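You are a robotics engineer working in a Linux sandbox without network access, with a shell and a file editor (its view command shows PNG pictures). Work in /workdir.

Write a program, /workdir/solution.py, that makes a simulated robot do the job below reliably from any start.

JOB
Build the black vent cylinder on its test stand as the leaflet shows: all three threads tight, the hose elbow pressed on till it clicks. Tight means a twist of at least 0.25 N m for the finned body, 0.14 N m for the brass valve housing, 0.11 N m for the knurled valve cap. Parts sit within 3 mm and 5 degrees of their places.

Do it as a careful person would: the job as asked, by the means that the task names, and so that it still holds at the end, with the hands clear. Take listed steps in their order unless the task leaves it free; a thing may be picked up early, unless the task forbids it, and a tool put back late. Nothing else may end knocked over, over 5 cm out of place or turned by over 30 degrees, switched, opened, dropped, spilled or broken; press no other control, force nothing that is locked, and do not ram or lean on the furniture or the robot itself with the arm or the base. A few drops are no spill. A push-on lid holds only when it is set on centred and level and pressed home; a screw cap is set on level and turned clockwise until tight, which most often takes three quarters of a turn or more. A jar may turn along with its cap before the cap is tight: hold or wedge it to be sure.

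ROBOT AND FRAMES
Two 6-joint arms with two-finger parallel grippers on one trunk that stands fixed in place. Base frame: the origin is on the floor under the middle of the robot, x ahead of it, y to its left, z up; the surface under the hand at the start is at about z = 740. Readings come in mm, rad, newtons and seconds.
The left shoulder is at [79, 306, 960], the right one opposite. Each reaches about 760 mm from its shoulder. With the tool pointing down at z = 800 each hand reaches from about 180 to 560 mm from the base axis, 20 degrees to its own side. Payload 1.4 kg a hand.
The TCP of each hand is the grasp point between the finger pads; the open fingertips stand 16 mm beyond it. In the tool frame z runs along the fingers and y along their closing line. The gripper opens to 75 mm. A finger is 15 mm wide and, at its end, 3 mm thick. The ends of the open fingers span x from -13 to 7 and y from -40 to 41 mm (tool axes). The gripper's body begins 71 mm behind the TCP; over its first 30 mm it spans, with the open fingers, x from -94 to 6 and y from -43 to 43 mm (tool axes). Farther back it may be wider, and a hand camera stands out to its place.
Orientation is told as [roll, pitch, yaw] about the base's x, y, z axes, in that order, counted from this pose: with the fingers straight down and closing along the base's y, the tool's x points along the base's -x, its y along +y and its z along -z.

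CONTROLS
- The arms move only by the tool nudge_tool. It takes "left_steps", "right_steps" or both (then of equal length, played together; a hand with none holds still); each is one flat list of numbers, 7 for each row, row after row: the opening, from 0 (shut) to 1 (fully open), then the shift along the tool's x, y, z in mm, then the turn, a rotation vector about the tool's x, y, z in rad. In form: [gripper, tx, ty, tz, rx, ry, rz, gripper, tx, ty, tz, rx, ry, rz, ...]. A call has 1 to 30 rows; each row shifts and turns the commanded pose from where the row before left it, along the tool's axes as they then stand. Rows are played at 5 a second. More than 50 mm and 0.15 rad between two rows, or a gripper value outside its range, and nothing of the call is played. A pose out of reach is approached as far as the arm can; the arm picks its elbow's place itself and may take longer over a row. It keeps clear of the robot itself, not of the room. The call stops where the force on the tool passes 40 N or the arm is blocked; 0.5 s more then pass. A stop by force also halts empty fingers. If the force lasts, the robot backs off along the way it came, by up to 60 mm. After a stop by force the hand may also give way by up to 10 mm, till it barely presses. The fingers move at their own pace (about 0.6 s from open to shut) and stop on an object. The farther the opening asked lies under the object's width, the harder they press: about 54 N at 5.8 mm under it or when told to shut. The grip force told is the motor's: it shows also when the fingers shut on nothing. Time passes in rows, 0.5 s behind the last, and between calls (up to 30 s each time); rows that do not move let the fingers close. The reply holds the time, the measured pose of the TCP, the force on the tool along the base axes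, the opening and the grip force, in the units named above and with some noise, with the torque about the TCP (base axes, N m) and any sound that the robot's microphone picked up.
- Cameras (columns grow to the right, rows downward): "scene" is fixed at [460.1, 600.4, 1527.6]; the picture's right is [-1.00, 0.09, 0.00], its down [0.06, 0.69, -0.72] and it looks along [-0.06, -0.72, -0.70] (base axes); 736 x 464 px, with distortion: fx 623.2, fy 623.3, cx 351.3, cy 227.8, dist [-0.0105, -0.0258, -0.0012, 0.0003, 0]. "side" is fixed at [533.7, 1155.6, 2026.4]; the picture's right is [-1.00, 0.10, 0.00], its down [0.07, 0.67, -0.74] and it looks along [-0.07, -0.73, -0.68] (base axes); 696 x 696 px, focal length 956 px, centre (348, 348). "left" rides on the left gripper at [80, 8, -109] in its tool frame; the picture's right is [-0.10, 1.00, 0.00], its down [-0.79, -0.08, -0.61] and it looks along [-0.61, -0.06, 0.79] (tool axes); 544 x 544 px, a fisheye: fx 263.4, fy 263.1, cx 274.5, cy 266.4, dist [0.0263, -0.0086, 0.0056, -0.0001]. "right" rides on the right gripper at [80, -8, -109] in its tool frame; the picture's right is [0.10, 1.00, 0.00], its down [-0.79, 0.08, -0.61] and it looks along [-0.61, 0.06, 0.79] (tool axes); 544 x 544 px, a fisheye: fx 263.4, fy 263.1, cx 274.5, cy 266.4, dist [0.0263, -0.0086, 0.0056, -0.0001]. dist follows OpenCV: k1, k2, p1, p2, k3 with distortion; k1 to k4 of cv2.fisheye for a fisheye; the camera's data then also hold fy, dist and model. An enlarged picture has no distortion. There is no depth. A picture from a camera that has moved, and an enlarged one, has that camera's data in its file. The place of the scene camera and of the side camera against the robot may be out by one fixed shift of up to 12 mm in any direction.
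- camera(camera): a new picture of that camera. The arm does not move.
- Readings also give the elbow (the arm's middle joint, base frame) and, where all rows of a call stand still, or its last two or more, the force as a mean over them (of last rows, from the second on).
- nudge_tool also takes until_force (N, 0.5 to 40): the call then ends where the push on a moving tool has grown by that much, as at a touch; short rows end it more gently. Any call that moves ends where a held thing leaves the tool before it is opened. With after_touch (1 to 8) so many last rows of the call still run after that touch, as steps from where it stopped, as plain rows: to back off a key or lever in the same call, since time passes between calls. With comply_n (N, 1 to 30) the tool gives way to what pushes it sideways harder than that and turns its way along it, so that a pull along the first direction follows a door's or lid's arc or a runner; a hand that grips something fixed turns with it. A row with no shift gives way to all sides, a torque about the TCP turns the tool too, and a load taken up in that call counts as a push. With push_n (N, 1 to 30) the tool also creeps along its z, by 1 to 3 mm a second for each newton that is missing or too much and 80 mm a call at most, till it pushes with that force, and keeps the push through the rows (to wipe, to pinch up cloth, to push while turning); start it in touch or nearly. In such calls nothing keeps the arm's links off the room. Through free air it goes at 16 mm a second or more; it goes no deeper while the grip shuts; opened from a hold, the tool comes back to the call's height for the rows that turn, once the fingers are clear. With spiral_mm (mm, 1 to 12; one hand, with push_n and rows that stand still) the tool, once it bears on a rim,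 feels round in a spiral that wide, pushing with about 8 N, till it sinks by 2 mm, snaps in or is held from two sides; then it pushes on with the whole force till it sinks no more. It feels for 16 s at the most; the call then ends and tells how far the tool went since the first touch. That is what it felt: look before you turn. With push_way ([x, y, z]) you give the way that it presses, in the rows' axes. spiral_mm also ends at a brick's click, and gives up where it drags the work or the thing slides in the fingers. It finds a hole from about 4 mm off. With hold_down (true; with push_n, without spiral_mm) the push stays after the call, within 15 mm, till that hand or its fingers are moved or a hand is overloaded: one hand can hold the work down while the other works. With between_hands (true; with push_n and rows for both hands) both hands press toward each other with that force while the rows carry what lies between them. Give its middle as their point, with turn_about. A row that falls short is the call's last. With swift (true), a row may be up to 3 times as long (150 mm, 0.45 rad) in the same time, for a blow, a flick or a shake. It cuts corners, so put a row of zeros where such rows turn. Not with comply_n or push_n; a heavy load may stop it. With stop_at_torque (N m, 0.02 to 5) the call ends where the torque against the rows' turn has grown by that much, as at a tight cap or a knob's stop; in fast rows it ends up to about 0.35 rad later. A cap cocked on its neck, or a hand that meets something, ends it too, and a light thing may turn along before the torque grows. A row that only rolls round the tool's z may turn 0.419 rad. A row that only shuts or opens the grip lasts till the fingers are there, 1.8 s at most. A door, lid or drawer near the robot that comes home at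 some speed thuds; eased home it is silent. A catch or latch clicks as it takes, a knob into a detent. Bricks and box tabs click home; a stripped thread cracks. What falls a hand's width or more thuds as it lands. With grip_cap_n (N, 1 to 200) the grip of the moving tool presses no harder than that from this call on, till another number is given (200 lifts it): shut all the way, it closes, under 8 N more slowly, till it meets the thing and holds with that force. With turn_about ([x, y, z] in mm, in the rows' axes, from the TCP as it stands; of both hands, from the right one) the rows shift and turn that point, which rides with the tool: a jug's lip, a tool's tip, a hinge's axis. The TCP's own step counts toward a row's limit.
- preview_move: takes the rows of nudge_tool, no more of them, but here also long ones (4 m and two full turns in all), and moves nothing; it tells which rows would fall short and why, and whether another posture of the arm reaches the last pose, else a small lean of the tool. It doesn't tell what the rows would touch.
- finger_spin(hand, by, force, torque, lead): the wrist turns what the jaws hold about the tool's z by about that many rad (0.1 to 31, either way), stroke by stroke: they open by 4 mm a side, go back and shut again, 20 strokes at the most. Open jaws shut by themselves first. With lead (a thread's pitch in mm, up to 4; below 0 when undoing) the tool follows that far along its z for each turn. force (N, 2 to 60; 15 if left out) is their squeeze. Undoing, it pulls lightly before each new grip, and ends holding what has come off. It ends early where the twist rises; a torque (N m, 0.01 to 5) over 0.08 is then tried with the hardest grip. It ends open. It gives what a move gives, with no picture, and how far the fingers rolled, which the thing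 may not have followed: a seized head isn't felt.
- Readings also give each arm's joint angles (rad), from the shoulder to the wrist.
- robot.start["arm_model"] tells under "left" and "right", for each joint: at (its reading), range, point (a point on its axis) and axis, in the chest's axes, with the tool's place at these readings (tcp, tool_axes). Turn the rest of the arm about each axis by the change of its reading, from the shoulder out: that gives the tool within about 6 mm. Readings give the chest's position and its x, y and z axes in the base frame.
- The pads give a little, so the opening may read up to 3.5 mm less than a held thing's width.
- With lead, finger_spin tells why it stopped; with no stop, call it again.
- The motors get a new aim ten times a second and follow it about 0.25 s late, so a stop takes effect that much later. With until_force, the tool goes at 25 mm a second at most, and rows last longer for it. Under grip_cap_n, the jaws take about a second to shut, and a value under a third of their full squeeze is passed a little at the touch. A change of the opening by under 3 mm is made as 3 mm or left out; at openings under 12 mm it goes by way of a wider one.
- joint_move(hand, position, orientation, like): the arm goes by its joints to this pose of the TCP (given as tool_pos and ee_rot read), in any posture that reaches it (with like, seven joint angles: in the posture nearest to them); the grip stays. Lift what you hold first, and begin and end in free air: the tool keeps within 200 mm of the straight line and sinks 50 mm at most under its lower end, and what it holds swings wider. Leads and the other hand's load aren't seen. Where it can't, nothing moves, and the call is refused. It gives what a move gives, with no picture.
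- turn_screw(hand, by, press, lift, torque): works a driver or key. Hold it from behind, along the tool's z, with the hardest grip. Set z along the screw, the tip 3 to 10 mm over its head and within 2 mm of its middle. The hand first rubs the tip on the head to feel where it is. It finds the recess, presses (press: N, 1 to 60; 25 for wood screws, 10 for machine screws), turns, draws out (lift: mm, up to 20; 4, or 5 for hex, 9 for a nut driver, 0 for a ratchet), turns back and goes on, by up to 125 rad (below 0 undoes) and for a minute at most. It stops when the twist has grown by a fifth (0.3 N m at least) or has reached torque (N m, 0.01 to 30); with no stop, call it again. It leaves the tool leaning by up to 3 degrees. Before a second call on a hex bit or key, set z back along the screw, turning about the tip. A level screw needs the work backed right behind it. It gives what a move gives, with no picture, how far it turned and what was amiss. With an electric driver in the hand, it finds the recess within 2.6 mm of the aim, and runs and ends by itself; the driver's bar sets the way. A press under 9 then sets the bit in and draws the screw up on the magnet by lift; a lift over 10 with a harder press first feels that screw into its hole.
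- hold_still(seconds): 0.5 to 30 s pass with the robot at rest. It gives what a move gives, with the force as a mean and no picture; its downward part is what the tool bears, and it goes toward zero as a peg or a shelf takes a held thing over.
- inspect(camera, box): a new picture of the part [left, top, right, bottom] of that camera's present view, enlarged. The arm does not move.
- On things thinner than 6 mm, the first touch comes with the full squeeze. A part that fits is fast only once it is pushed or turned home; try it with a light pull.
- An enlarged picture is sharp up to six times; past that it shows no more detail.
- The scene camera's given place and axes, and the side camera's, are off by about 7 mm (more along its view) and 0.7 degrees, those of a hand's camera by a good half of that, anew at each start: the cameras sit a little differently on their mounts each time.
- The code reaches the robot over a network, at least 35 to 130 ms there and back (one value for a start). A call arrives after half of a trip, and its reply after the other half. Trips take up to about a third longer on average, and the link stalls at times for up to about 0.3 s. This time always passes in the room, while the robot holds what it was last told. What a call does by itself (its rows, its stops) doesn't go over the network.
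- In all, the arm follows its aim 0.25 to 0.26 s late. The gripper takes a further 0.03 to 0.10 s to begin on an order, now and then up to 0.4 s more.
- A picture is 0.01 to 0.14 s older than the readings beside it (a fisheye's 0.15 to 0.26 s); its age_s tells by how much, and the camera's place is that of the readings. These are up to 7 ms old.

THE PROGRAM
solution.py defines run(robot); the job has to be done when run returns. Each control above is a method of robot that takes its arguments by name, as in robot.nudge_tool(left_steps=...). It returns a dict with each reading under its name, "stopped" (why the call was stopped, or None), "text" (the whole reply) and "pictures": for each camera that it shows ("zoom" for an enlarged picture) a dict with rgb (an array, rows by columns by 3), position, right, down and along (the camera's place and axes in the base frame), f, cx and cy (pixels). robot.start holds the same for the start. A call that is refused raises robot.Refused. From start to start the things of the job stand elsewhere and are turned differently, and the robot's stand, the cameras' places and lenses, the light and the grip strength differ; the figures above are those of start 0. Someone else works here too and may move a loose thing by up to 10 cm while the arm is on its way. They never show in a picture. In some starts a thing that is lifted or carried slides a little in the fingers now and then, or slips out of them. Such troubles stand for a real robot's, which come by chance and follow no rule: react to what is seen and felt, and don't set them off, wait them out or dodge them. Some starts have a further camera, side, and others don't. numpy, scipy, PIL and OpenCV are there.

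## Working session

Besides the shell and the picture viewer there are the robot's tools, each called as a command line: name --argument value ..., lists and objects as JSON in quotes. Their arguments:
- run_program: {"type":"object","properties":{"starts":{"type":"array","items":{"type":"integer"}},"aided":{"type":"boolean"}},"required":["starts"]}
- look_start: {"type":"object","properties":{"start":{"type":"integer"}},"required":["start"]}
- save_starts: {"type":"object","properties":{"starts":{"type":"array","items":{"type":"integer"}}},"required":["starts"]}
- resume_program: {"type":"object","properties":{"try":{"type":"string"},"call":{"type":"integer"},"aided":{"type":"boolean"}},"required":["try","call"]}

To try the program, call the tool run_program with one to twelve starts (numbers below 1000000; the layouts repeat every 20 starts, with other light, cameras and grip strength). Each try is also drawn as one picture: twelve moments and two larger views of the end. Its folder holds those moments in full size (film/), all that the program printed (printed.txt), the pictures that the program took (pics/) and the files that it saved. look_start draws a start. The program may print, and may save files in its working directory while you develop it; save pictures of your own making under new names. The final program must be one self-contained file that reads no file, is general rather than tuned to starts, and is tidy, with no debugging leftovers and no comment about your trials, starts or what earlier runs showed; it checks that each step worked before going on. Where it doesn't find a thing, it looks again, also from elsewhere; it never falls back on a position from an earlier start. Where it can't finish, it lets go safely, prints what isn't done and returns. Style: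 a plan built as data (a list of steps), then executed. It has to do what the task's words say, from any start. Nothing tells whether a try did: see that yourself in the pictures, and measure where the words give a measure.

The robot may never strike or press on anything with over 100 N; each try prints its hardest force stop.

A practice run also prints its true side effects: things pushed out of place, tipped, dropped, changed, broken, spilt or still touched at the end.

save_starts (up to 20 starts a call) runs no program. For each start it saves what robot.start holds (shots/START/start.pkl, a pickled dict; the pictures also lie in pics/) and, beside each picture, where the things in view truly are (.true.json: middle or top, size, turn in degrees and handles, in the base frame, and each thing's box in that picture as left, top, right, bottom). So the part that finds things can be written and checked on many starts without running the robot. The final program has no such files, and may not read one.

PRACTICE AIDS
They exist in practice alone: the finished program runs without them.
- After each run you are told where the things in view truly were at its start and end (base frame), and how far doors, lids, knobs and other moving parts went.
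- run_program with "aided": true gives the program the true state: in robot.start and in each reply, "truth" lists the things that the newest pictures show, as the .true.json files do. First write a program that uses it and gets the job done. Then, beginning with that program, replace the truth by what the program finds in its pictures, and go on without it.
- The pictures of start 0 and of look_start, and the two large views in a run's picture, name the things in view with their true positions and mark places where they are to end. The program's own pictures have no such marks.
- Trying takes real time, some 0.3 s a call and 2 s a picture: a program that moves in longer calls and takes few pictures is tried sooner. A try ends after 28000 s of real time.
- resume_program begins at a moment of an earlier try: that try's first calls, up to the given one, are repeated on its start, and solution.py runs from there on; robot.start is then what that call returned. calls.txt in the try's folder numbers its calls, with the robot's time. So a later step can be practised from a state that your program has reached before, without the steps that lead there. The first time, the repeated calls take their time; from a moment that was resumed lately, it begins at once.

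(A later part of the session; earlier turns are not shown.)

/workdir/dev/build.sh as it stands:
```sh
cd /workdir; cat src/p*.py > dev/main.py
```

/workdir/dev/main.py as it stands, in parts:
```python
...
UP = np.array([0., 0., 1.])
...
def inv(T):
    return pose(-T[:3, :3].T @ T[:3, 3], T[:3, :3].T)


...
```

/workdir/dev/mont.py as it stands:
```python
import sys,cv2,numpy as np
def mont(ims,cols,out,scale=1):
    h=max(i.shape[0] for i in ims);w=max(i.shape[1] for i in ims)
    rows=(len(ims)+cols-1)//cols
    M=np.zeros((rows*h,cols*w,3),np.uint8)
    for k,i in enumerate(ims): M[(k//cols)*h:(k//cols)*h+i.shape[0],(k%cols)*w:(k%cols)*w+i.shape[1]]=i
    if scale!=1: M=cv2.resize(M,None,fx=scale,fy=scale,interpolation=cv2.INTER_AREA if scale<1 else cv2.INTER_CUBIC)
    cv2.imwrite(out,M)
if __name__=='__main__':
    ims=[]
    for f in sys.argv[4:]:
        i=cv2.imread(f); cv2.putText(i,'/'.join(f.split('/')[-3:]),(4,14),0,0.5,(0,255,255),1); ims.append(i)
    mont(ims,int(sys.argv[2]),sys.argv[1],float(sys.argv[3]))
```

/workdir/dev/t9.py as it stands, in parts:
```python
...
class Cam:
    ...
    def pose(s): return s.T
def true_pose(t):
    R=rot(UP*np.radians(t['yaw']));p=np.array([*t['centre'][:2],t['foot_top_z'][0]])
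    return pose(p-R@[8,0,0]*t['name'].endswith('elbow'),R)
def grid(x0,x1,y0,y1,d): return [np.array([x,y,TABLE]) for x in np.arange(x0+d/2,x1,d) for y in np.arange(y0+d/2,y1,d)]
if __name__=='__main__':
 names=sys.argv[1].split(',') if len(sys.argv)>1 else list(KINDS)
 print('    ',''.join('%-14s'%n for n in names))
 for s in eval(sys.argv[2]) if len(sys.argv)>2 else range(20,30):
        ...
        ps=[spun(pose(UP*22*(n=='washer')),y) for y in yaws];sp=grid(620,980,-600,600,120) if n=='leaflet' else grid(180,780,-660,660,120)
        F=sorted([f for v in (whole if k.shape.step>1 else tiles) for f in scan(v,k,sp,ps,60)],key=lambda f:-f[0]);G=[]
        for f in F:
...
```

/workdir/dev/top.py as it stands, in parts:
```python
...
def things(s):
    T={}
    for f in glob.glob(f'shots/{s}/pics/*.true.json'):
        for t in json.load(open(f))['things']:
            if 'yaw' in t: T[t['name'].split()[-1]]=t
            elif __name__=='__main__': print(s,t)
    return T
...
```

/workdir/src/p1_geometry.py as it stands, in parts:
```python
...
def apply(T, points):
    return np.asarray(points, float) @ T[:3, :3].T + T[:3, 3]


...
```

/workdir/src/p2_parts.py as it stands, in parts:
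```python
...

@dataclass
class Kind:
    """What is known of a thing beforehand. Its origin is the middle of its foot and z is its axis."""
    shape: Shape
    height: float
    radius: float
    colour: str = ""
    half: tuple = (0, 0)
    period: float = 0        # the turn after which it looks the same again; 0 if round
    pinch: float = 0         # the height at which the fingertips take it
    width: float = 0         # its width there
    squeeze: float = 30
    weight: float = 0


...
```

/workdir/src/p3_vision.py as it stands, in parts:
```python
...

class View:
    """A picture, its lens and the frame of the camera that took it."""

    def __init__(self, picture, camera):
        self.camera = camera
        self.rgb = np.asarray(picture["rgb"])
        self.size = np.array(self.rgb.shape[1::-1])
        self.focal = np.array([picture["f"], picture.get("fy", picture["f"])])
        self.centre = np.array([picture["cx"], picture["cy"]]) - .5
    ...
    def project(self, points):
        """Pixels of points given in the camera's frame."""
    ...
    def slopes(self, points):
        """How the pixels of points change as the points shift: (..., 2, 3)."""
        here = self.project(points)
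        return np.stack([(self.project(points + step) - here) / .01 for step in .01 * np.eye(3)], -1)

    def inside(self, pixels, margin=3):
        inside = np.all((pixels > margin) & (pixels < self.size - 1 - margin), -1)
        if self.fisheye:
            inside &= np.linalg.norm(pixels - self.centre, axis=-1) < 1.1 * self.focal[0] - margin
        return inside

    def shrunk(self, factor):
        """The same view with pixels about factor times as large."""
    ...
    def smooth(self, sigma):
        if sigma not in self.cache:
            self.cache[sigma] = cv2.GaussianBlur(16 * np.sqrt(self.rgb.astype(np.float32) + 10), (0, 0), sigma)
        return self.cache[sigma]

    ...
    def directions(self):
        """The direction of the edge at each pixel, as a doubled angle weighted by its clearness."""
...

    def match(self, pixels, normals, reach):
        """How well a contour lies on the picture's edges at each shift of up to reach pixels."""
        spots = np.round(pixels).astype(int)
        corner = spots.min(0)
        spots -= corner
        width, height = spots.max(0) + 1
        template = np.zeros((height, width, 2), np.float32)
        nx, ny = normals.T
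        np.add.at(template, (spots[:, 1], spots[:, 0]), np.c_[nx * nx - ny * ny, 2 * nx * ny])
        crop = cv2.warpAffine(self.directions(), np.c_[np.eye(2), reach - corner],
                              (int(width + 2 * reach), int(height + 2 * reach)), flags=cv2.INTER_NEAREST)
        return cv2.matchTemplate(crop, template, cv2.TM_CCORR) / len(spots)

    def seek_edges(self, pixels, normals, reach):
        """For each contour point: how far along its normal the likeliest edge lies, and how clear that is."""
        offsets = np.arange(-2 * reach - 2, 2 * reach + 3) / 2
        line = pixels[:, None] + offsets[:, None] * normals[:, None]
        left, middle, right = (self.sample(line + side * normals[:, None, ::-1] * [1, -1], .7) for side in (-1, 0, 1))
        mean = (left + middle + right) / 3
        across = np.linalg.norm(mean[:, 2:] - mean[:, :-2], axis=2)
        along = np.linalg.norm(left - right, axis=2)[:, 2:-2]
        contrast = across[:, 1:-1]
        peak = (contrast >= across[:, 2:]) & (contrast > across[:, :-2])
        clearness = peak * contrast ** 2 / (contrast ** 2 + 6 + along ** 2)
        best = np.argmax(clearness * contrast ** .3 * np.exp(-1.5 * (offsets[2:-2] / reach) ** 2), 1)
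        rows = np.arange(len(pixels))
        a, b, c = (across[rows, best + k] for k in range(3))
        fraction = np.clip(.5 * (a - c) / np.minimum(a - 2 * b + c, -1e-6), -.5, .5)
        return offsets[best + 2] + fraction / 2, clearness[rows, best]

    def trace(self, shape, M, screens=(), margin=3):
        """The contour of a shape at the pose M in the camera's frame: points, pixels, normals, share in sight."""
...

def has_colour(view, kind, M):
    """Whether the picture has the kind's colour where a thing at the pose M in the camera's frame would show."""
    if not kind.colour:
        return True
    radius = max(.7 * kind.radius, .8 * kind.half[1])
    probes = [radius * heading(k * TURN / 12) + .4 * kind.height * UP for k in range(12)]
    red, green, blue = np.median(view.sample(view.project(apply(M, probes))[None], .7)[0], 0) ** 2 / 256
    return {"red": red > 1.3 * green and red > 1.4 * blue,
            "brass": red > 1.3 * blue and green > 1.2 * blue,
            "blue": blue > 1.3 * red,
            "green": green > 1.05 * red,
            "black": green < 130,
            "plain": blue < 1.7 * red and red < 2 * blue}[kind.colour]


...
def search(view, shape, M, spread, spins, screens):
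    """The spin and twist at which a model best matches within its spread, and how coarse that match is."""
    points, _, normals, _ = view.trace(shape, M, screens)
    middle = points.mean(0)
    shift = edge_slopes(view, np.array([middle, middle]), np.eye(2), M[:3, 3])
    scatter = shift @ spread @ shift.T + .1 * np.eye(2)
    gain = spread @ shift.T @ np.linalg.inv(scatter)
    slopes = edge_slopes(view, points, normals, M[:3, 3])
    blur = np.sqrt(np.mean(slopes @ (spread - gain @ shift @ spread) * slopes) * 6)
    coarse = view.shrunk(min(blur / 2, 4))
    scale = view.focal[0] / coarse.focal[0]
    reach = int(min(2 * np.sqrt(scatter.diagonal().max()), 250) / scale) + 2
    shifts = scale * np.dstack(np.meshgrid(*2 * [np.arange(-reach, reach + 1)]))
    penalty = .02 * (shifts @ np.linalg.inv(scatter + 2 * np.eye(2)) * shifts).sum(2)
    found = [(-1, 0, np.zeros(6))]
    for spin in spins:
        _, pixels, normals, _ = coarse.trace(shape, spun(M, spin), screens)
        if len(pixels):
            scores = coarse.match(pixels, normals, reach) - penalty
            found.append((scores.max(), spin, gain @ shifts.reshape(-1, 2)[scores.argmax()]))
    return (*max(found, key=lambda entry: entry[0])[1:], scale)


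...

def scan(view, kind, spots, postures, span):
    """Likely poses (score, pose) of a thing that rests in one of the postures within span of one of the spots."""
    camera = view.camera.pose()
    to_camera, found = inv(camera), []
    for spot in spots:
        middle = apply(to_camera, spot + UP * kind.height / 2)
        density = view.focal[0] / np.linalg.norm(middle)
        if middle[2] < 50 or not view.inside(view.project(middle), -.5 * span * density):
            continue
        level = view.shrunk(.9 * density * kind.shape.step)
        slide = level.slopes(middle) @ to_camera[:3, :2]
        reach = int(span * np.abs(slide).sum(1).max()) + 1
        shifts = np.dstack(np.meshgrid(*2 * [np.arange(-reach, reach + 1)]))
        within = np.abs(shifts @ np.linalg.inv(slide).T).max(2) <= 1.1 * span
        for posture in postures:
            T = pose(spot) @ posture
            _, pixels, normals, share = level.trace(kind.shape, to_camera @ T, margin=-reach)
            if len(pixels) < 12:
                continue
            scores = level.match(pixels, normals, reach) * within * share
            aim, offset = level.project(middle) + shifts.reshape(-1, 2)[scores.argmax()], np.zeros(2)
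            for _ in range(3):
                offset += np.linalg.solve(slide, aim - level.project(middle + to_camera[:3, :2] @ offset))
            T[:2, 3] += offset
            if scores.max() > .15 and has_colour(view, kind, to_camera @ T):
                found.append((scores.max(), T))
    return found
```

```bash
cd /workdir; python3 dev/top.py | head; python3 - <<'E'
import sys;sys.path.insert(0,'dev')
from top import things
for s in range(20):
    T=things(s)
    print(s,' '.join('%s(%d,%d)'%(n[:3],*T[n]['centre'][:2]) if n in T else n[:3]+'?' for n in 'stand sleeve washer body housing poppet spring cap elbow board leaflet'.split()))
E
```

```text
2 {'name': 'black coax lead', 'centre': [585.0, 424.0, 743.0], 'corners': [[491.0, 397.0, 747.0], [651.0, 393.0, 742.0], [647.0, 452.0, 742.0], [491.0, 453.0, 747.0]], 'top_z': 747.0, 'box': [318, 234, 358, 250]}
2 {'name': 'white coax lead', 'centre': [585.0, 514.0, 743.0], 'corners': [[491.0, 487.0, 747.0], [651.0, 483.0, 742.0], [647.0, 542.0, 742.0], [491.0, 543.0, 747.0]], 'top_z': 747.0, 'box': [299, 213, 345, 233]}
2 {'name': 'black coax lead', 'centre': [585.0, 424.0, 743.0], 'corners': [[491.0, 397.0, 747.0], [651.0, 393.0, 742.0], [647.0, 452.0, 742.0], [491.0, 453.0, 747.0]], 'top_z': 747.0}
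2 {'name': 'white coax lead', 'centre': [585.0, 514.0, 743.0], 'corners': [[491.0, 487.0, 747.0], [651.0, 483.0, 742.0], [647.0, 542.0, 742.0], [491.0, 543.0, 747.0]], 'top_z': 747.0}
2 {'name': 'black coax lead', 'centre': [585.0, 424.0, 743.0], 'corners': [[491.0, 397.0, 747.0], [651.0, 393.0, 742.0], [647.0, 452.0, 742.0], [491.0, 453.0, 747.0]], 'top_z': 747.0, 'box': [488, 291, 535, 337]}
2 {'name': 'white coax lead', 'centre': [585.0, 514.0, 743.0], 'corners': [[491.0, 487.0, 747.0], [651.0, 483.0, 742.0], [647.0, 542.0, 742.0], [491.0, 543.0, 747.0]], 'top_z': 747.0, 'box': [506, 292, 550, 337]}
2 {'name': 'black coax lead', 'centre': [585.0, 424.0, 743.0], 'corners': [[491.0, 397.0, 747.0], [651.0, 393.0, 742.0], [647.0, 452.0, 742.0], [491.0, 453.0, 747.0]], 'top_z': 747.0, 'box': [276, 279, 315, 343]}
2 {'name': 'white coax lead', 'centre': [585.0, 514.0, 743.0], 'corners': [[491.0, 487.0, 747.0], [651.0, 483.0, 742.0], [647.0, 542.0, 742.0], [491.0, 543.0, 747.0]], 'top_z': 747.0, 'box': [319, 279, 358, 341]}
16 {'name': 'black coax lead', 'centre': [585.0, 524.0, 743.0], 'corners': [[491.0, 497.0, 747.0], [651.0, 493.0, 742.0], [648.0, 552.0, 742.0], [491.0, 553.0, 747.0]], 'top_z': 747.0, 'box': [259, 165, 361, 209]}
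16 {'name': 'black coax lead', 'centre': [585.0, 524.0, 743.0], 'corners': [[491.0, 497.0, 747.0], [651.0, 493.0, 742.0], [648.0, 552.0, 742.0], [491.0, 553.0, 747.0]], 'top_z': 747.0, 'box': [536, 205, 612, 283]}
0 sta(360,-54) sle(518,75) was(644,138) bod(617,-85) hou(427,-336) pop(588,-150) spr(457,-296) cap(254,-459) elb(365,-198) boa(311,-318) lea(739,-323)
1 sta(503,-128) sle(526,24) was(647,86) bod(643,-156) hou(435,10) pop(439,-325) spr(466,-46) cap(336,-131) elb(426,-377) boa(382,-247) lea?
2 sta(472,-117) sle(467,103) was(568,77) bod(588,-74) hou(491,37) pop(465,-36) spr(613,-320) cap(610,-281) elb(376,-292) boa(495,-305) lea?
3 sta(665,-109) sle(355,-213) was(463,69) bod(624,26) hou(475,-132) pop(506,-532) spr(462,-237) cap(572,-240) elb(665,-233) boa(545,-405) lea?
4 sta(679,-103) sle(534,-57) was(734,190) bod(477,36) hou(339,-153) pop(361,-97) spr(436,-64) cap(489,-305) elb(421,-328) boa(382,-247) lea?
5 sta(367,144) sle(531,97) was(362,294) bod(223,202) hou(504,223) pop(458,63) spr(554,-171) cap(557,-48) elb(554,-218) boa(445,-155) lea?
6 sta(537,75) sle(378,184) was(481,463) bod(536,253) hou(624,-92) pop(535,190) spr(449,-225) cap(461,223) elb(421,16) boa(445,-105) lea(723,220)
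7 sta(344,128) sle(301,334) was(511,436) bod(439,256) hou(454,149) pop(562,93) spr(528,-76) cap(560,-163) elb(462,-227) boa(445,-105) lea(729,143)
8 sta(479,200) sle(236,128) was(428,409) bod(430,510) hou(546,4) pop(345,125) spr(543,-168) cap(449,63) elb(312,37) boa(445,-105) lea(708,112)
9 sta(481,13) sle(261,164) was(455,336) bod(552,349) hou(477,147) pop(570,44) spr(351,56) cap(343,-256) elb(539,-285) boa(445,-205) lea?
10 sta(337,134) sle(300,319) was(390,316) bod(533,413) hou(454,108) pop(565,-88) spr(507,-237) cap(525,145) elb(523,-187) boa(445,-105) lea?
11 sta(484,294) sle(417,512) was(302,598) bod(288,411) hou(546,480) pop(492,393) spr(559,142) cap(323,161) elb(554,79) boa(445,95) lea?
12 sta(557,191) sle(407,338) was(418,463) bod(580,436) hou(618,11) pop(381,127) spr(413,69) cap(411,218) elb(549,-176) boa(495,-55) lea?
13 sta(531,7) sle(498,188) was(448,326) bod(619,210) hou(644,-114) pop(636,-331) spr(443,-145) cap(421,94) elb(431,-282) boa(545,-205) lea?
14 sta(442,287) sle(254,401) was(445,504) bod(518,409) hou(594,-91) pop(325,102) spr(365,212) cap(544,207) elb(419,-127) boa(445,-5) lea(726,391)
15 sta(655,74) sle(479,87) was(430,436) bod(564,258) hou(625,170) pop(424,104) spr(524,-225) cap(553,164) elb(562,-228) boa(545,-105) lea?
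16 sta(511,-44) sle(685,335) was(436,347) bod(409,192) hou(446,93) pop(578,-234) spr(370,-169) cap(574,124) elb(387,-116) boa(495,-205) lea?
17 sta(507,154) sle(238,321) was(523,301) bod(337,262) hou(362,132) pop(558,-137) spr(431,-233) cap(495,-231) elb(373,17) boa(445,-105) lea?
18 sta(560,209) sle(389,134) was(540,328) bod(331,277) hou(695,-38) pop(463,35) spr(425,-100) cap(485,-228) elb(646,-189) boa(545,-105) lea?
19 sta(508,-124) sle(319,-347) was(466,41) bod(328,124) hou(530,-278) pop(532,-518) spr(452,-310) cap(416,-231) elb(327,-532) boa(445,-505) lea(712,-217)
```

View /workdir/tmp/a.png

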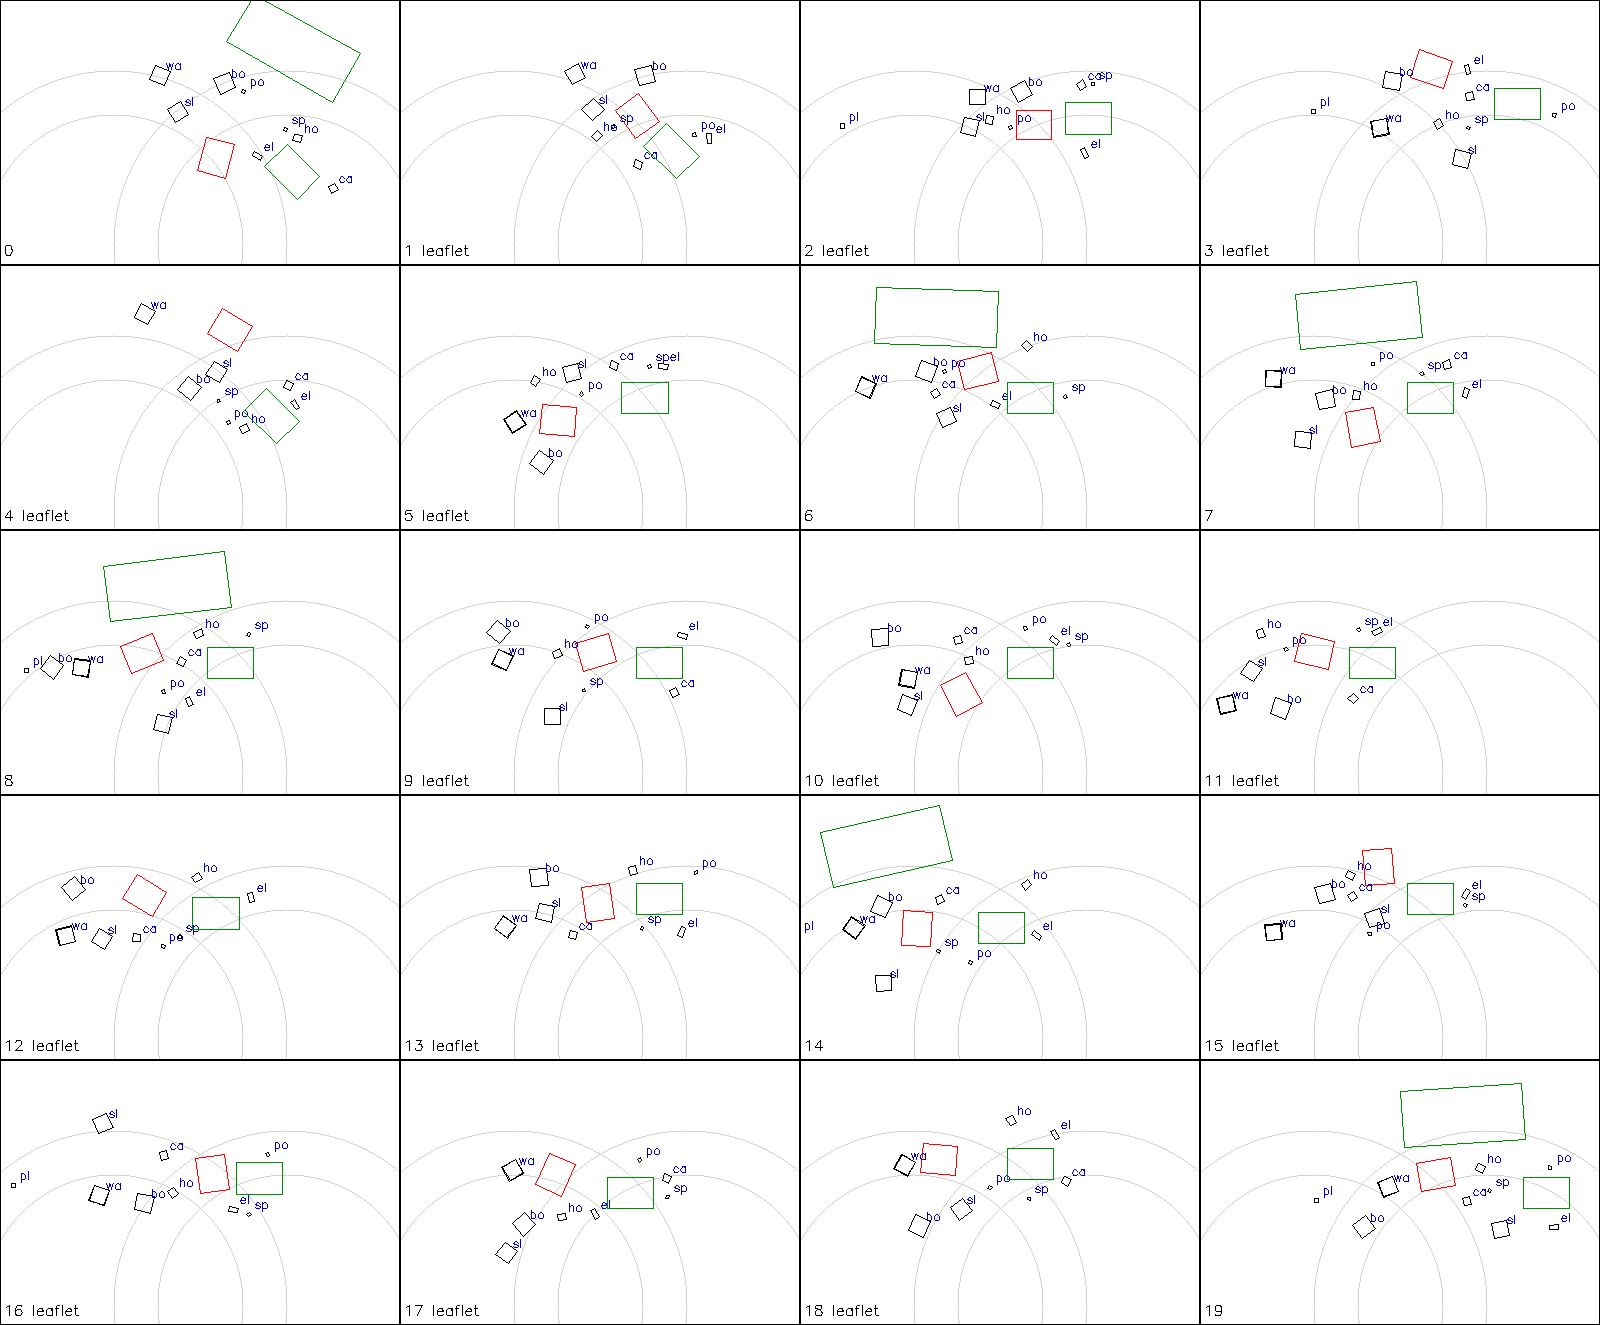

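```bash
cd /workdir; grep -il "stand" runs/*/printed.txt; for d in 005 006 007; do echo == $d; cut -c1-230 runs/${d}_start7/printed.txt | head -24; done
```

```text
runs/002_start0/printed.txt
runs/005_start7/printed.txt
runs/006_start7/printed.txt
runs/013_start7/printed.txt
== 005
at t=9 None [344.1 128.  791.9] yaw -0.55 lag [-1.7 -0.1 -1.9] F [1.1, -0.9, -0.2] [0.02, 0.01, 0.03] 63.9 0.0 []
gripped t=12 None [343.5 127.8 790.3] yaw -0.55 lag [-1.1  0.  -0.3] F [1.47, -0.72, 0.36] [0.01, 0.13, 0.0] 38.9 23.7 []
lifted t=14 None [341.6 130.1 793.8] yaw -0.54 lag [ 2.6 -2.1 27.9] F [-4.19, 2.03, -15.81] [0.01, 0.13, 0.02] 38.6 26.3 []
lowered t=16 None [341.3 130.1 793.4] yaw -0.54 lag [ 2.8 -2.1 18.3] F [-2.13, 1.07, -10.32] [-0.12, 0.14, 0.03] 38.6 26.4 []
   TRUTH [('stand', [342.0, 129.0, 770.0], -171.0, 0, [740.0, 800.0])]
set t=29 None [301.6  57.8 793.5] yaw -0.79 lag [-1.6  2.1 -3.5] F [4.72, -4.82, 3.28] [0.11, 0.09, -0.02] 38.6 26.1 []
   TRUTH [('stand', [301.0, 58.0, 770.0], 174.0, 0, [740.0, 800.0])]
at t=43 None [300.5 334.1 784.1] yaw 0.14 lag [-0.5 -1.3  0.8] F [0.7, -0.2, -0.5] [0.0, 0.02, -0.01] 74.5 0.2 []
gripped t=46 None [300.2 334.2 784.2] yaw 0.14 lag [-0.2 -1.4  0.7] F [0.19, 0.0, -0.03] [0.02, 0.04, 0.04] 52.9 23.0 []
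lifted t=48 None [298.2 334.4 809.6] yaw 0.14 lag [ 2.8 -0.4  5.4] F [0.72, -0.51, -3.77] [0.03, -0.02, 0.01] 52.9 22.9 []
lowered t=50 None [300.4 334.  803.3] yaw 0.14 lag [ 0.6 -0.   1.7] F [-0.86, -0.07, -0.78] [0.02, 0.01, -0.02] 52.9 22.7 []
   TRUTH [('stand', [301.0, 58.0, 770.0], 174.0, 0, [740.0, 800.0]), ('sleeve', [301.0, 58.0, 843.0], -57.0, 0, [806.0, 879.0])]
down 846 t=60 None [301.4  57.6 844.7] yaw -0.79 lag [-0.4  0.4  1.3] F [0.17, -0.09, -0.73] [0.02, 0.07, -0.02] 52.9 22.5 []
down 840 t=62 None [301.2  57.4 838.5] yaw -0.79 lag [-0.1  0.6  1.4] F [-0.14, 0.21, -0.84] [0.03, 0.06, 0.02] 52.9 22.2 []
down 834 t=64 None [300.8  57.  832.4] yaw -0.79 lag [0.2 1.  1.6] F [0.27, 0.14, -0.57] [0.03, 0.08, -0.06] 52.9 22.2 []
down 828 t=65 None [300.6  57.5 826.6] yaw -0.79 lag [0.4 0.5 1.5] F [0.37, 0.17, -0.98] [0.05, 0.05, -0.02] 52.9 22.6 []
down 822 t=67 None [300.8  57.1 820.4] yaw -0.79 lag [0.1 0.9 1.7] F [0.02, -0.25, -0.55] [0.03, 0.04, -0.01] 52.9 22.6 []
down 816 t=68 None [300.   56.9 813.7] yaw -0.79 lag [1.  1.1 2.3] F [-0.48, 0.46, -0.59] [0.07, 0.06, -0.06] 52.9 22.2 []
down 810 t=70 None [300.8  56.9 810. ] yaw -0.79 lag [ 0.2  1.1 -0. ] F [-0.24, 0.39, -0.32] [0.04, 0.08, -0.01] 52.9 22.6 []
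down 804 t=72 None [300.9  56.7 804.6] yaw -0.79 lag [ 0.1  1.3 -0.6] F [0.68, -0.42, 1.26] [-0.01, -0.02, -0.05] 52.9 22.8 []
down 798 t=73 None [300.9  56.5 804.4] yaw -0.79 lag [ 0.1  1.5 -6.4] F [0.28, -0.17, 3.35] [0.03, -0.11, -0.03] 52.9 22.6 []
   TRUTH [('stand', [301.0, 58.0, 770.0], 174.0, 0, [740.0, 800.0]), ('sleeve', [302.0, 57.0, 796.0], -57.0, 0, [760.0, 832.0])]
turned t=76 None [300.2  57.3 804.2] yaw -1.28 lag [ 0.7  0.6 -1.3] F [0.87, -0.61, 0.78] [-0.08, -0.07, 0.05] 52.9 23.2 []
   TRUTH [('stand', [301.0, 58.0, 770.0], 174.0, 0, [740.0, 800.0]), ('sleeve', [301.0, 58.0, 796.0], -85.0, 0, [760.0, 832.0])]
== 006
push 790 t=88 None [301.2  58.9 802.5] yaw -0.78 lag [ -0.3  -0.9 -12.3] F [-1.65, 0.96, 4.54] [0.01, -0.07, -0.01] 52.9 47.3 []
   TRUTH [('stand', [302.0, 58.0, 770.0], 174.0, 0, [740.0, 800.0]), ('sleeve', [302.0, 58.0, 796.0], -84.0, 0, [760.0, 832.0])]
push 775 t=91 None [301.3  59.  802.1] yaw -0.78 lag [ -0.5  -1.  -26.9] F [-2.3, 1.4, 11.72] [0.03, -0.23, -0.02] 52.9 47.5 []
   TRUTH [('stand', [302.0, 58.0, 770.0], 174.0, 0, [740.0, 800.0]), ('sleeve', [302.0, 58.0, 796.0], -84.0, 0, [760.0, 832.0])]
push 760 t=93 None [301.4  58.8 801.6] yaw -0.78 lag [ -0.6  -0.7 -41.5] F [-3.38, 3.13, 19.09] [-0.21, -0.15, 0.01] 52.9 47.1 []
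   TRUTH [('stand', [302.0, 58.0, 770.0], 174.0, 0, [740.0, 800.0]), ('sleeve', [302.0, 58.0, 796.0], -84.0, 0, [760.0, 832.0])]
turned t=98 None [301.5  57.9 803.1] yaw -1.27 lag [-0.5  0.2 -0.3] F [1.98, -2.9, -2.11] [-0.04, -0.09, 0.04] 52.9 47.8 []
   TRUTH [('stand', [302.0, 58.0, 770.0], 174.0, 0, [740.0, 800.0]), ('sleeve', [302.0, 58.0, 796.0], -112.0, 1, [760.0, 833.0])]
pulled t=99 None [300.5  58.3 812.4] yaw -1.27 lag [ 0.6 -0.3  2.5] F [-0.03, 0.24, -4.57] [-0.06, 0.04, 0.08] 52.9 47.2 []
   TRUTH [('stand', [302.0, 58.0, 770.0], 174.0, 0, [740.0, 800.0]), ('sleeve', [302.0, 58.0, 805.0], -112.0, 1, [769.0, 842.0])]
   TRUTH [('stand', [302.0, 58.0, 770.0], 174.0, 0, [740.0, 800.0]), ('sleeve', [301.0, 58.0, 796.0], -112.0, 0, [760.0, 832.0])]
Traceback (most recent call last):
  File "solution.py", line 16, in run
    p=P(511,436,0);A.go(P(330,400,930),tool_rot(0),jm=True);R1=pick(p,770,53,10);A.go(p+UP*840,R1);A.go(P(330,400,930),tool_rot(0),jm=True);A.go(st+UP*900,R,jm=True);A.go(st+UP*846,R,step=15,fine=4);truth(robot,'washer','sleeve')
                                                               ~~~~^^^^^^^^^^^^^
  File "solution.py", line 7, in pick
    R=tool_rot(radial('left',p));A.go(p+UP*(z+70),R,jm=True);A.grip(min(75,w+25),1);A.go(p+UP*(z+45),R,fine=2);A.go(p+UP*z,R,fine=3,step=10);A.grip(0,6,grip_cap_n=f);A.say('gripped');A.go(p+UP*(z+30),R,step=8,still=4);A.say('lifte
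                                 ~~~~^^^^^^^^^^^^^^^^^^^^^^^
  File "/workdir/dev/quick.py", line 10, in go
    T=to_cmd(s.h,pose(R,p),s.x)
== 007
gripped t=93 None [510.6 435.8 768.9] yaw 0.29 lag [ 0.8 -0.8 -1.2] F [-0.06, 0.38, 0.35] [0.0, -0.03, -0.04] 52.2 6.5 []
lifted t=96 None [509.  435.8 794.3] yaw 0.29 lag [2.1 0.2 5.5] F [-0.21, 0.02, -1.64] [0.0, -0.07, -0.01] 52.2 6.4 []
lowered t=97 None [512.4 437.1 794.6] yaw 0.29 lag [-1.5 -1.  -4.4] F [1.0, 0.29, 0.86] [-0.01, 0.04, 0.0] 52.2 6.7 []
   TRUTH [('washer', [302.0, 58.0, 842.0], 115.0, 2, [839.0, 845.0]), ('sleeve', [301.0, 58.0, 796.0], -85.0, 0, [760.0, 832.0])]
washer down t=110 None [301.8  56.9 832.9] yaw -0.79 lag [-0.8  1.1 -8.8] F [-1.4, 1.63, 7.5] [0.04, 0.06, 0.03] 52.2 7.3 []
   TRUTH [('washer', [301.0, 59.0, 820.0], 114.0, 0, [818.0, 822.0]), ('sleeve', [301.0, 58.0, 796.0], -85.0, 0, [760.0, 832.0])]
gripped t=125 None [438.9 256.1 830.8] yaw -0.11 lag [-1.1 -1.1 -0.8] F [0.75, 0.45, 0.15] [-0.04, -0.03, -0.03] 56.4 24.7 []
lifted t=128 None [438.3 257.  845.9] yaw -0.11 lag [ 0.7 -1.  15.8] F [-0.86, -0.07, -6.04] [-0.01, 0.0, 0.0] 56.4 24.7 []
lowered t=130 None [440.2 256.5 843.2] yaw -0.11 lag [-1.2 -0.6  8.7] F [1.24, -0.22, -3.35] [0.01, 0.04, 0.01] 56.4 24.8 []
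   TRUTH [('body', [302.0, 57.0, 900.0], -61.0, 1, [838.0, 962.0]), ('sleeve', [301.0, 58.0, 796.0], -85.0, 0, [760.0, 832.0])]
down 922 t=141 None [301.5  58.  918.9] yaw 0.21 lag [-0.5 -0.   3. ] F [3.23, -3.22, 0.75] [-0.05, 0.0, 0.05] 56.4 24.7 []
   TRUTH [('body', [302.0, 57.0, 890.0], -61.0, 1, [828.0, 951.0]), ('sleeve', [302.0, 58.0, 796.0], -85.0, 0, [760.0, 832.0])]
down 916 t=143 None [300.8  58.9 918.5] yaw 0.21 lag [ 0.2 -0.9 -2.5] F [0.5, -0.65, 2.24] [-0.01, 0.07, 0.05] 56.4 24.1 []
   TRUTH [('body', [301.0, 58.0, 890.0], -61.0, 0, [828.0, 951.0]), ('sleeve', [301.0, 58.0, 796.0], -85.0, 0, [760.0, 832.0])]
down 910 t=145 None [301.   59.1 918.3] yaw 0.21 lag [-0.  -1.  -8.3] F [3.69, -2.38, 6.01] [0.19, 0.05, -0.02] 56.4 24.7 []
   TRUTH [('body', [302.0, 58.0, 889.0], -61.0, 0, [828.0, 951.0]), ('sleeve', [302.0, 58.0, 796.0], -85.0, 0, [760.0, 832.0])]
turned t=147 None [300.5  58.7 918.4] yaw -0.17 lag [ 0.5 -0.7 -4.3] F [-3.65, 2.14, 0.51] [0.13, -0.14, 0.08] 56.4 24.2 []
   TRUTH [('body', [301.0, 58.0, 889.0], -82.0, 0, [828.0, 951.0]), ('sleeve', [301.0, 58.0, 796.0], -86.0, 0, [760.0, 832.0])]
turned t=149 None [300.3  58.2 918.2] yaw -0.57 lag [ 0.7 -0.3 -4.1] F [-2.7, 2.43, 0.74] [-0.02, -0.14, 0.07] 56.4 24.7 []
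   TRUTH [('body', [301.0, 58.0, 889.0], -105.0, 0, [828.0, 951.0]), ('sleeve', [301.0, 58.0, 796.0], -86.0, 0, [760.0, 832.0])]
turned t=150 None [300.7  58.  918.2] yaw -0.98 lag [ 0.3 -0.  -4.2] F [-0.53, 1.26, 0.77] [-0.18, -0.04, 0.04] 56.4 24.3 []
   TRUTH [('body', [302.0, 58.0, 889.0], -128.0, 0, [828.0, 951.0]), ('sleeve', [302.0, 58.0, 796.0], -87.0, 0, [760.0, 832.0])]
turned t=152 None [300.7  57.7 918.3] yaw -1.37 lag [ 0.3  0.3 -4.3] F [3.91, -3.76, 3.34] [-0.13, -0.1, 0.09] 56.4 24.5 []
   TRUTH [('body', [302.0, 58.0, 889.0], -151.0, 0, [827.0, 950.0]), ('sleeve', [302.0, 58.0, 796.0], -87.0, 0, [760.0, 832.0])]
```

```bash
cd /workdir; python3 - <<'E'
import re
s=open('src/p3_vision.py').read()
a=s.index('    def match(self');b=s.index('    def seek_edges')
s=s[:a]+'''    def tinted(self, colour):
        """Where the picture has a colour."""
        if colour not in self.cache:
            mask = COLOURS[colour](*np.moveaxis(self.smooth(.8) ** 2 / 256, 2, 0))
            self.cache[colour] = np.uint8(cv2.blur(np.float32(mask), (7, 7)) > .25)
        return self.cache[colour]

    def match(self, pixels, normals, reach):
        """How well a contour lies on the picture's edges at each shift of up to reach pixels."""
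        spots = np.round(pixels).astype(int)
        corner = spots.min(0)
        spots -= corner
        size = spots.max(0) + 1
        template = np.zeros((size[1], size[0], 2), np.float32)
        nx, ny = normals.T
        np.add.at(template, (spots[:, 1], spots[:, 0]), np.c_[nx * nx - ny * ny, 2 * nx * ny])
        window = crop(self.directions(), corner - reach, size + 2 * reach)
        return cv2.matchTemplate(window, template, cv2.TM_CCORR) / len(spots)

'''+s[b:]
a=s.index('def has_colour');b=s.index('@dataclass\nclass Sighting')
s=s[:a]+s[b:]
s=s.replace('class View:','''COLOURS = {
    "red": lambda red, green, blue: (red > 1.3 * green) & (red > 1.4 * blue),
    "brass": lambda red, green, blue: (red > 1.3 * blue) & (green > 1.2 * blue),
    "blue": lambda red, green, blue: blue > 1.3 * red,
    "green": lambda red, green, blue: green > 1.05 * red,
    "black": lambda red, green, blue: green < 130,
    "plain": lambda red, green, blue: blue < 1.7 * red,
}


def crop(image, corner, size):
    return cv2.warpAffine(image, np.c_[np.eye(2), -corner], tuple(map(int, size)), flags=cv2.INTER_NEAREST)


def shifts_within(reach):
    return np.dstack(np.meshgrid(*(np.arange(-r, r + 1.) for r in reach)))


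class View:''')
s=s.replace('''    reach = int(min(2 * np.sqrt(scatter.diagonal().max()), 250) / scale) + 2
    shifts = scale * np.dstack(np.meshgrid(*2 * [np.arange(-reach, reach + 1)]))
''','''    reach = (np.minimum(2 * np.sqrt(scatter.diagonal()), 250) / scale).astype(int) + 2
    shifts = scale * shifts_within(reach)
''')
a=s.index('def scan(')
s=s[:a]+'''def scan(view, kind, spot, postures, span):
    """The likeliest (score, pose) of a thing that rests in one of the postures within span of a spot."""
    to_camera, best = inv(view.camera.pose()), (0, pose(spot))
    middle = apply(to_camera, spot + UP * kind.height / 2)
    level = view.shrunk(.9 * kind.shape.step * view.focal[0] / np.linalg.norm(middle))
    slide = level.slopes(middle) @ to_camera[:3, :2]
    reach = (span * np.abs(slide).sum(1)).astype(int) + 1
    if middle[2] < 50 or not level.inside(level.project(middle), -reach.min() / 2):
        return best
    shifts = shifts_within(reach)
    within = np.all(np.abs(shifts @ np.linalg.inv(slide).T) <= 1.1 * span, 2)
    for posture in postures:
        M = to_camera @ pose(spot) @ posture
        probe = level.project(apply(M, (.7 * kind.radius, 0, .4 * kind.height)))
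        allowed = within * crop(level.tinted(kind.colour), probe - reach, 2 * reach + 1)
        if not allowed.any():
            continue
        _, pixels, normals, share = level.trace(kind.shape, M, margin=-reach.max())
        scores = level.match(pixels, normals, reach) * allowed * share if len(pixels) else 0 * allowed
        if scores.max() > best[0]:
            aim, offset = level.project(middle) + shifts.reshape(-1, 2)[scores.argmax()], np.zeros(3)
            for _ in range(3):
                offset[:2] += np.linalg.solve(slide, aim - level.project(middle + to_camera[:3, :3] @ offset))
            best = scores.max(), pose(spot + offset) @ posture
    return best


'''
open('src/p3_vision.py','w').write(s)
s=open('src/p2_parts.py').read().replace('colour: str = ""','colour: str = "plain"')
open('src/p2_parts.py','w').write(s)
s=open('dev/t9.py').read()
s=s.replace("F=sorted([f for v in (whole if k.shape.step>1 else tiles) for f in scan(v,k,sp,ps,60)],key=lambda f:-f[0]);G=[]",
"t1=time.time();F=sorted([scan(min(whole if k.shape.step>1 else tiles,key=lambda v:np.max(np.abs(v.project(apply(inv(c.T),p))-v.size/2)-v.size/2)),k,p,ps,60) for p in sp],key=lambda f:-f[0]);G=[];TT[n]=TT.get(n,0)+time.time()-t1")
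s=s.replace("if __name__=='__main__':","TT={}\nif __name__=='__main__':\n cv2.setNumThreads(1)")+"\n print({k:round(v,1) for k,v in TT.items()})\n"
open('dev/t9.py','w').write(s)
E
sh dev/build.sh; export OMP_NUM_THREADS=1 OPENBLAS_NUM_THREADS=1; timeout 500 python3 -u dev/t9.py
```

```text
     stand         board         leaflet       body          sleeve        washer        housing       cap           elbow         poppet        spring        
20 sc 0 0.55/0.38   0 0.72/0.44   ? 0.45        0 0.65/0.37   0 0.80/0.54   0 0.89/0.00   0 0.63/0.27   0 0.62/0.30   0 0.80/0.40   0 0.70/0.52   0 0.32/0.26    7.5 16
20 si 0 0.51/0.34   0 0.78/0.39   ? 0.76        0 0.62/0.24   0 0.94/0.69   0 0.92/0.24   0 0.67/0.31   0 0.64/0.44   0 0.85/0.37   0 0.76/0.53   0 0.34/0.28    8.7 15
21 sc 0 0.48/0.38   0 0.67/0.48   ? 0.47        0 0.54/0.32   0 0.82/0.55   0 0.93/0.01   0 0.60/0.30   0 0.70/0.53   0 0.82/0.30   0 0.71/0.53   - 0.00/0.28    7.8 18
21 si 0 0.62/0.36   0 0.68/0.52   ? 0.41        0 0.40/0.33   0 0.89/0.52   0 0.95/0.00   0 0.66/0.39   0 0.72/0.47   0 0.72/0.41   0 0.57/0.56   - 0.00/0.38    10.2 15
22 sc 0 0.57/0.40   0 0.71/0.42   ? 0.57        0 0.48/0.28   0 0.88/0.53   0 0.89/0.00   0 0.53/0.35   0 0.60/0.40   0 0.78/0.34   0 0.58/0.53   0 0.32/0.32    8.8 19
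22 si 0 0.62/0.46   0 0.78/0.30   ? 0.44        0 0.41/0.27   0 0.85/0.41   0 0.68/0.09   0 0.55/0.29   0 0.63/0.32   0 0.65/0.27   0 0.78/0.52   15 0.13/0.24   5.6 12
23 sc 0 0.63/0.37   0 0.68/0.57   ? 0.49        0 0.49/0.31   0 0.92/0.51   0 0.29/0.00   0 0.61/0.32   0 0.75/0.41   0 0.66/0.38   2 0.52/0.57   0 0.34/0.28    10.6 20
23 si 0 0.53/0.38   0 0.72/0.49   ? 0.48        0 0.52/0.26   0 0.85/0.50   0 0.90/0.03   0 0.62/0.38   0 0.78/0.41   0 0.60/0.26   0 0.61/0.59   0 0.39/0.29    7.6 14
24 sc 0 0.64/0.35   0 0.65/0.54   ? 0.54        0 0.58/0.26   0 0.84/0.70   0 0.89/0.15   0 0.58/0.41   0 0.69/0.46   0 0.67/0.36   1 0.56/0.60   - 0.00/0.31    8.0 21
24 si 0 0.60/0.31   0 0.66/0.48   ? 0.55        0 0.65/0.28   0 0.80/0.44   0 0.85/0.01   0 0.59/0.45   0 0.68/0.34   0 0.56/0.26   0 0.77/0.53   1 0.33/0.43    5.9 12
25 sc 0 0.61/0.46   0 0.72/0.46   0 0.48/0.48   0 0.42/0.30   0 0.86/0.50   0 0.67/0.21   0 0.55/0.30   0 0.62/0.51   0 0.70/0.28   0 0.63/0.51   - 0.00/0.28    6.3 16
25 si 0 0.59/0.37   0 0.70/0.23   0 0.63/0.55   0 0.49/0.26   0 0.76/0.44   0 0.88/0.27   0 0.46/0.33   0 0.59/0.34   0 0.51/0.12   0 0.68/0.46   0 0.36/0.24    5.4 14
26 sc 0 0.65/0.33   1 0.26/0.45   0 0.58/0.47   0 0.49/0.28   0 0.89/0.55   0 0.83/0.12   0 0.42/0.35   0 0.68/0.30   - 0.00/0.28   0 0.57/0.43   - 0.00/0.25    7.8 16
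26 si 0 0.60/0.41   0 0.83/0.53   5 0.44/0.56   0 0.49/0.31   0 0.85/0.49   0 0.87/0.10   0 0.63/0.32   0 0.80/0.36   0 0.75/0.23   0 0.73/0.52   8 0.17/0.27    5.5 13
27 sc 0 0.75/0.32   0 0.77/0.56   0 0.48/0.35   0 0.58/0.35   0 0.93/0.59   0 0.89/0.10   0 0.55/0.43   0 0.74/0.51   0 0.62/0.50   0 0.68/0.62   4 0.33/0.60    8.8 22
27 si 0 0.61/0.38   0 0.74/0.42   0 0.52/0.37   0 0.58/0.32   0 0.97/0.54   0 0.95/0.14   0 0.57/0.33   0 0.63/0.46   0 0.65/0.43   0 0.71/0.60   2 0.35/0.40    6.7 14
28 sc 0 0.67/0.38   0 0.87/0.52   0 0.49/0.37   0 0.56/0.32   0 0.95/0.55   0 0.86/0.20   0 0.62/0.49   0 0.67/0.53   0 0.63/0.42   0 0.78/0.58   0 0.44/0.39    9.1 23
28 si 0 0.68/0.39   0 0.77/0.60   0 0.47/0.35   0 0.40/0.32   0 1.04/0.79   0 1.00/0.07   0 0.53/0.35   0 0.75/0.45   0 0.67/0.37   0 0.72/0.64   12 0.29/0.69   7.4 18
29 sc 0 0.68/0.39   0 0.81/0.46   ? 0.55        0 0.53/0.32   0 0.93/0.58   0 0.90/0.06   0 0.55/0.45   0 0.73/0.54   0 0.56/0.23   0 0.58/0.52   12 0.20/0.37   7.1 30
29 si 0 0.48/0.43   0 0.74/0.27   ? 0.55        0 0.55/0.23   2 0.29/0.66   0 1.01/0.13   0 0.59/0.34   0 0.72/0.47   0 0.66/0.31   0 0.76/0.61   - 0.00/0.38    6.2 13
{'stand': 47.0, 'board': 13.7, 'leaflet': 10.0, 'body': 4.0, 'sleeve': 2.4, 'washer': 0.8, 'housing': 10.3, 'cap': 3.0, 'elbow': 22.3, 'poppet': 15.2, 'spring': 21.3}
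```

```bash
cd /workdir; cat > dev/t10.py <<'E'
from t9 import *
from mont import mont
ims=[]
for s in range(20,30):
  D=pickle.load(open(f'runs/011_start{s}/tiles.pkl','rb'));T={t['name'].split()[-1]:t for t in D['truth']}
  for cam in ('scene','side'):
    c=Cam(D[cam]);tiles=[View(p,c) for p in D['tiles'][cam]]
    p=true_pose(T[sys.argv[1]])[:3,3]+UP*11;q=apply(inv(c.T),p)
    v=min(tiles,key=lambda v:np.max(np.abs(v.project(q)-v.size/2)-v.size/2))
    ims.append(cv2.resize(crop(v.rgb[...,::-1].copy(),v.project(q)-75,(150,150)),None,fx=2,fy=2,interpolation=cv2.INTER_CUBIC))
mont(ims,5,'tmp/a.png')
E
python3 dev/t10.py spring; ls runs/019_start7/pics | tail -20
```

```text
403_zoom.json
403_zoom.png
406_zoom.json
406_zoom.png
408_side.json
408_side.png
414_side.json
414_side.png
429_side.json
429_side.png
431_side.json
431_side.png
433_side.json
433_side.png
434_zoom.json
434_zoom.png
442_zoom.json
442_zoom.png
443_zoom.json
443_zoom.png
```

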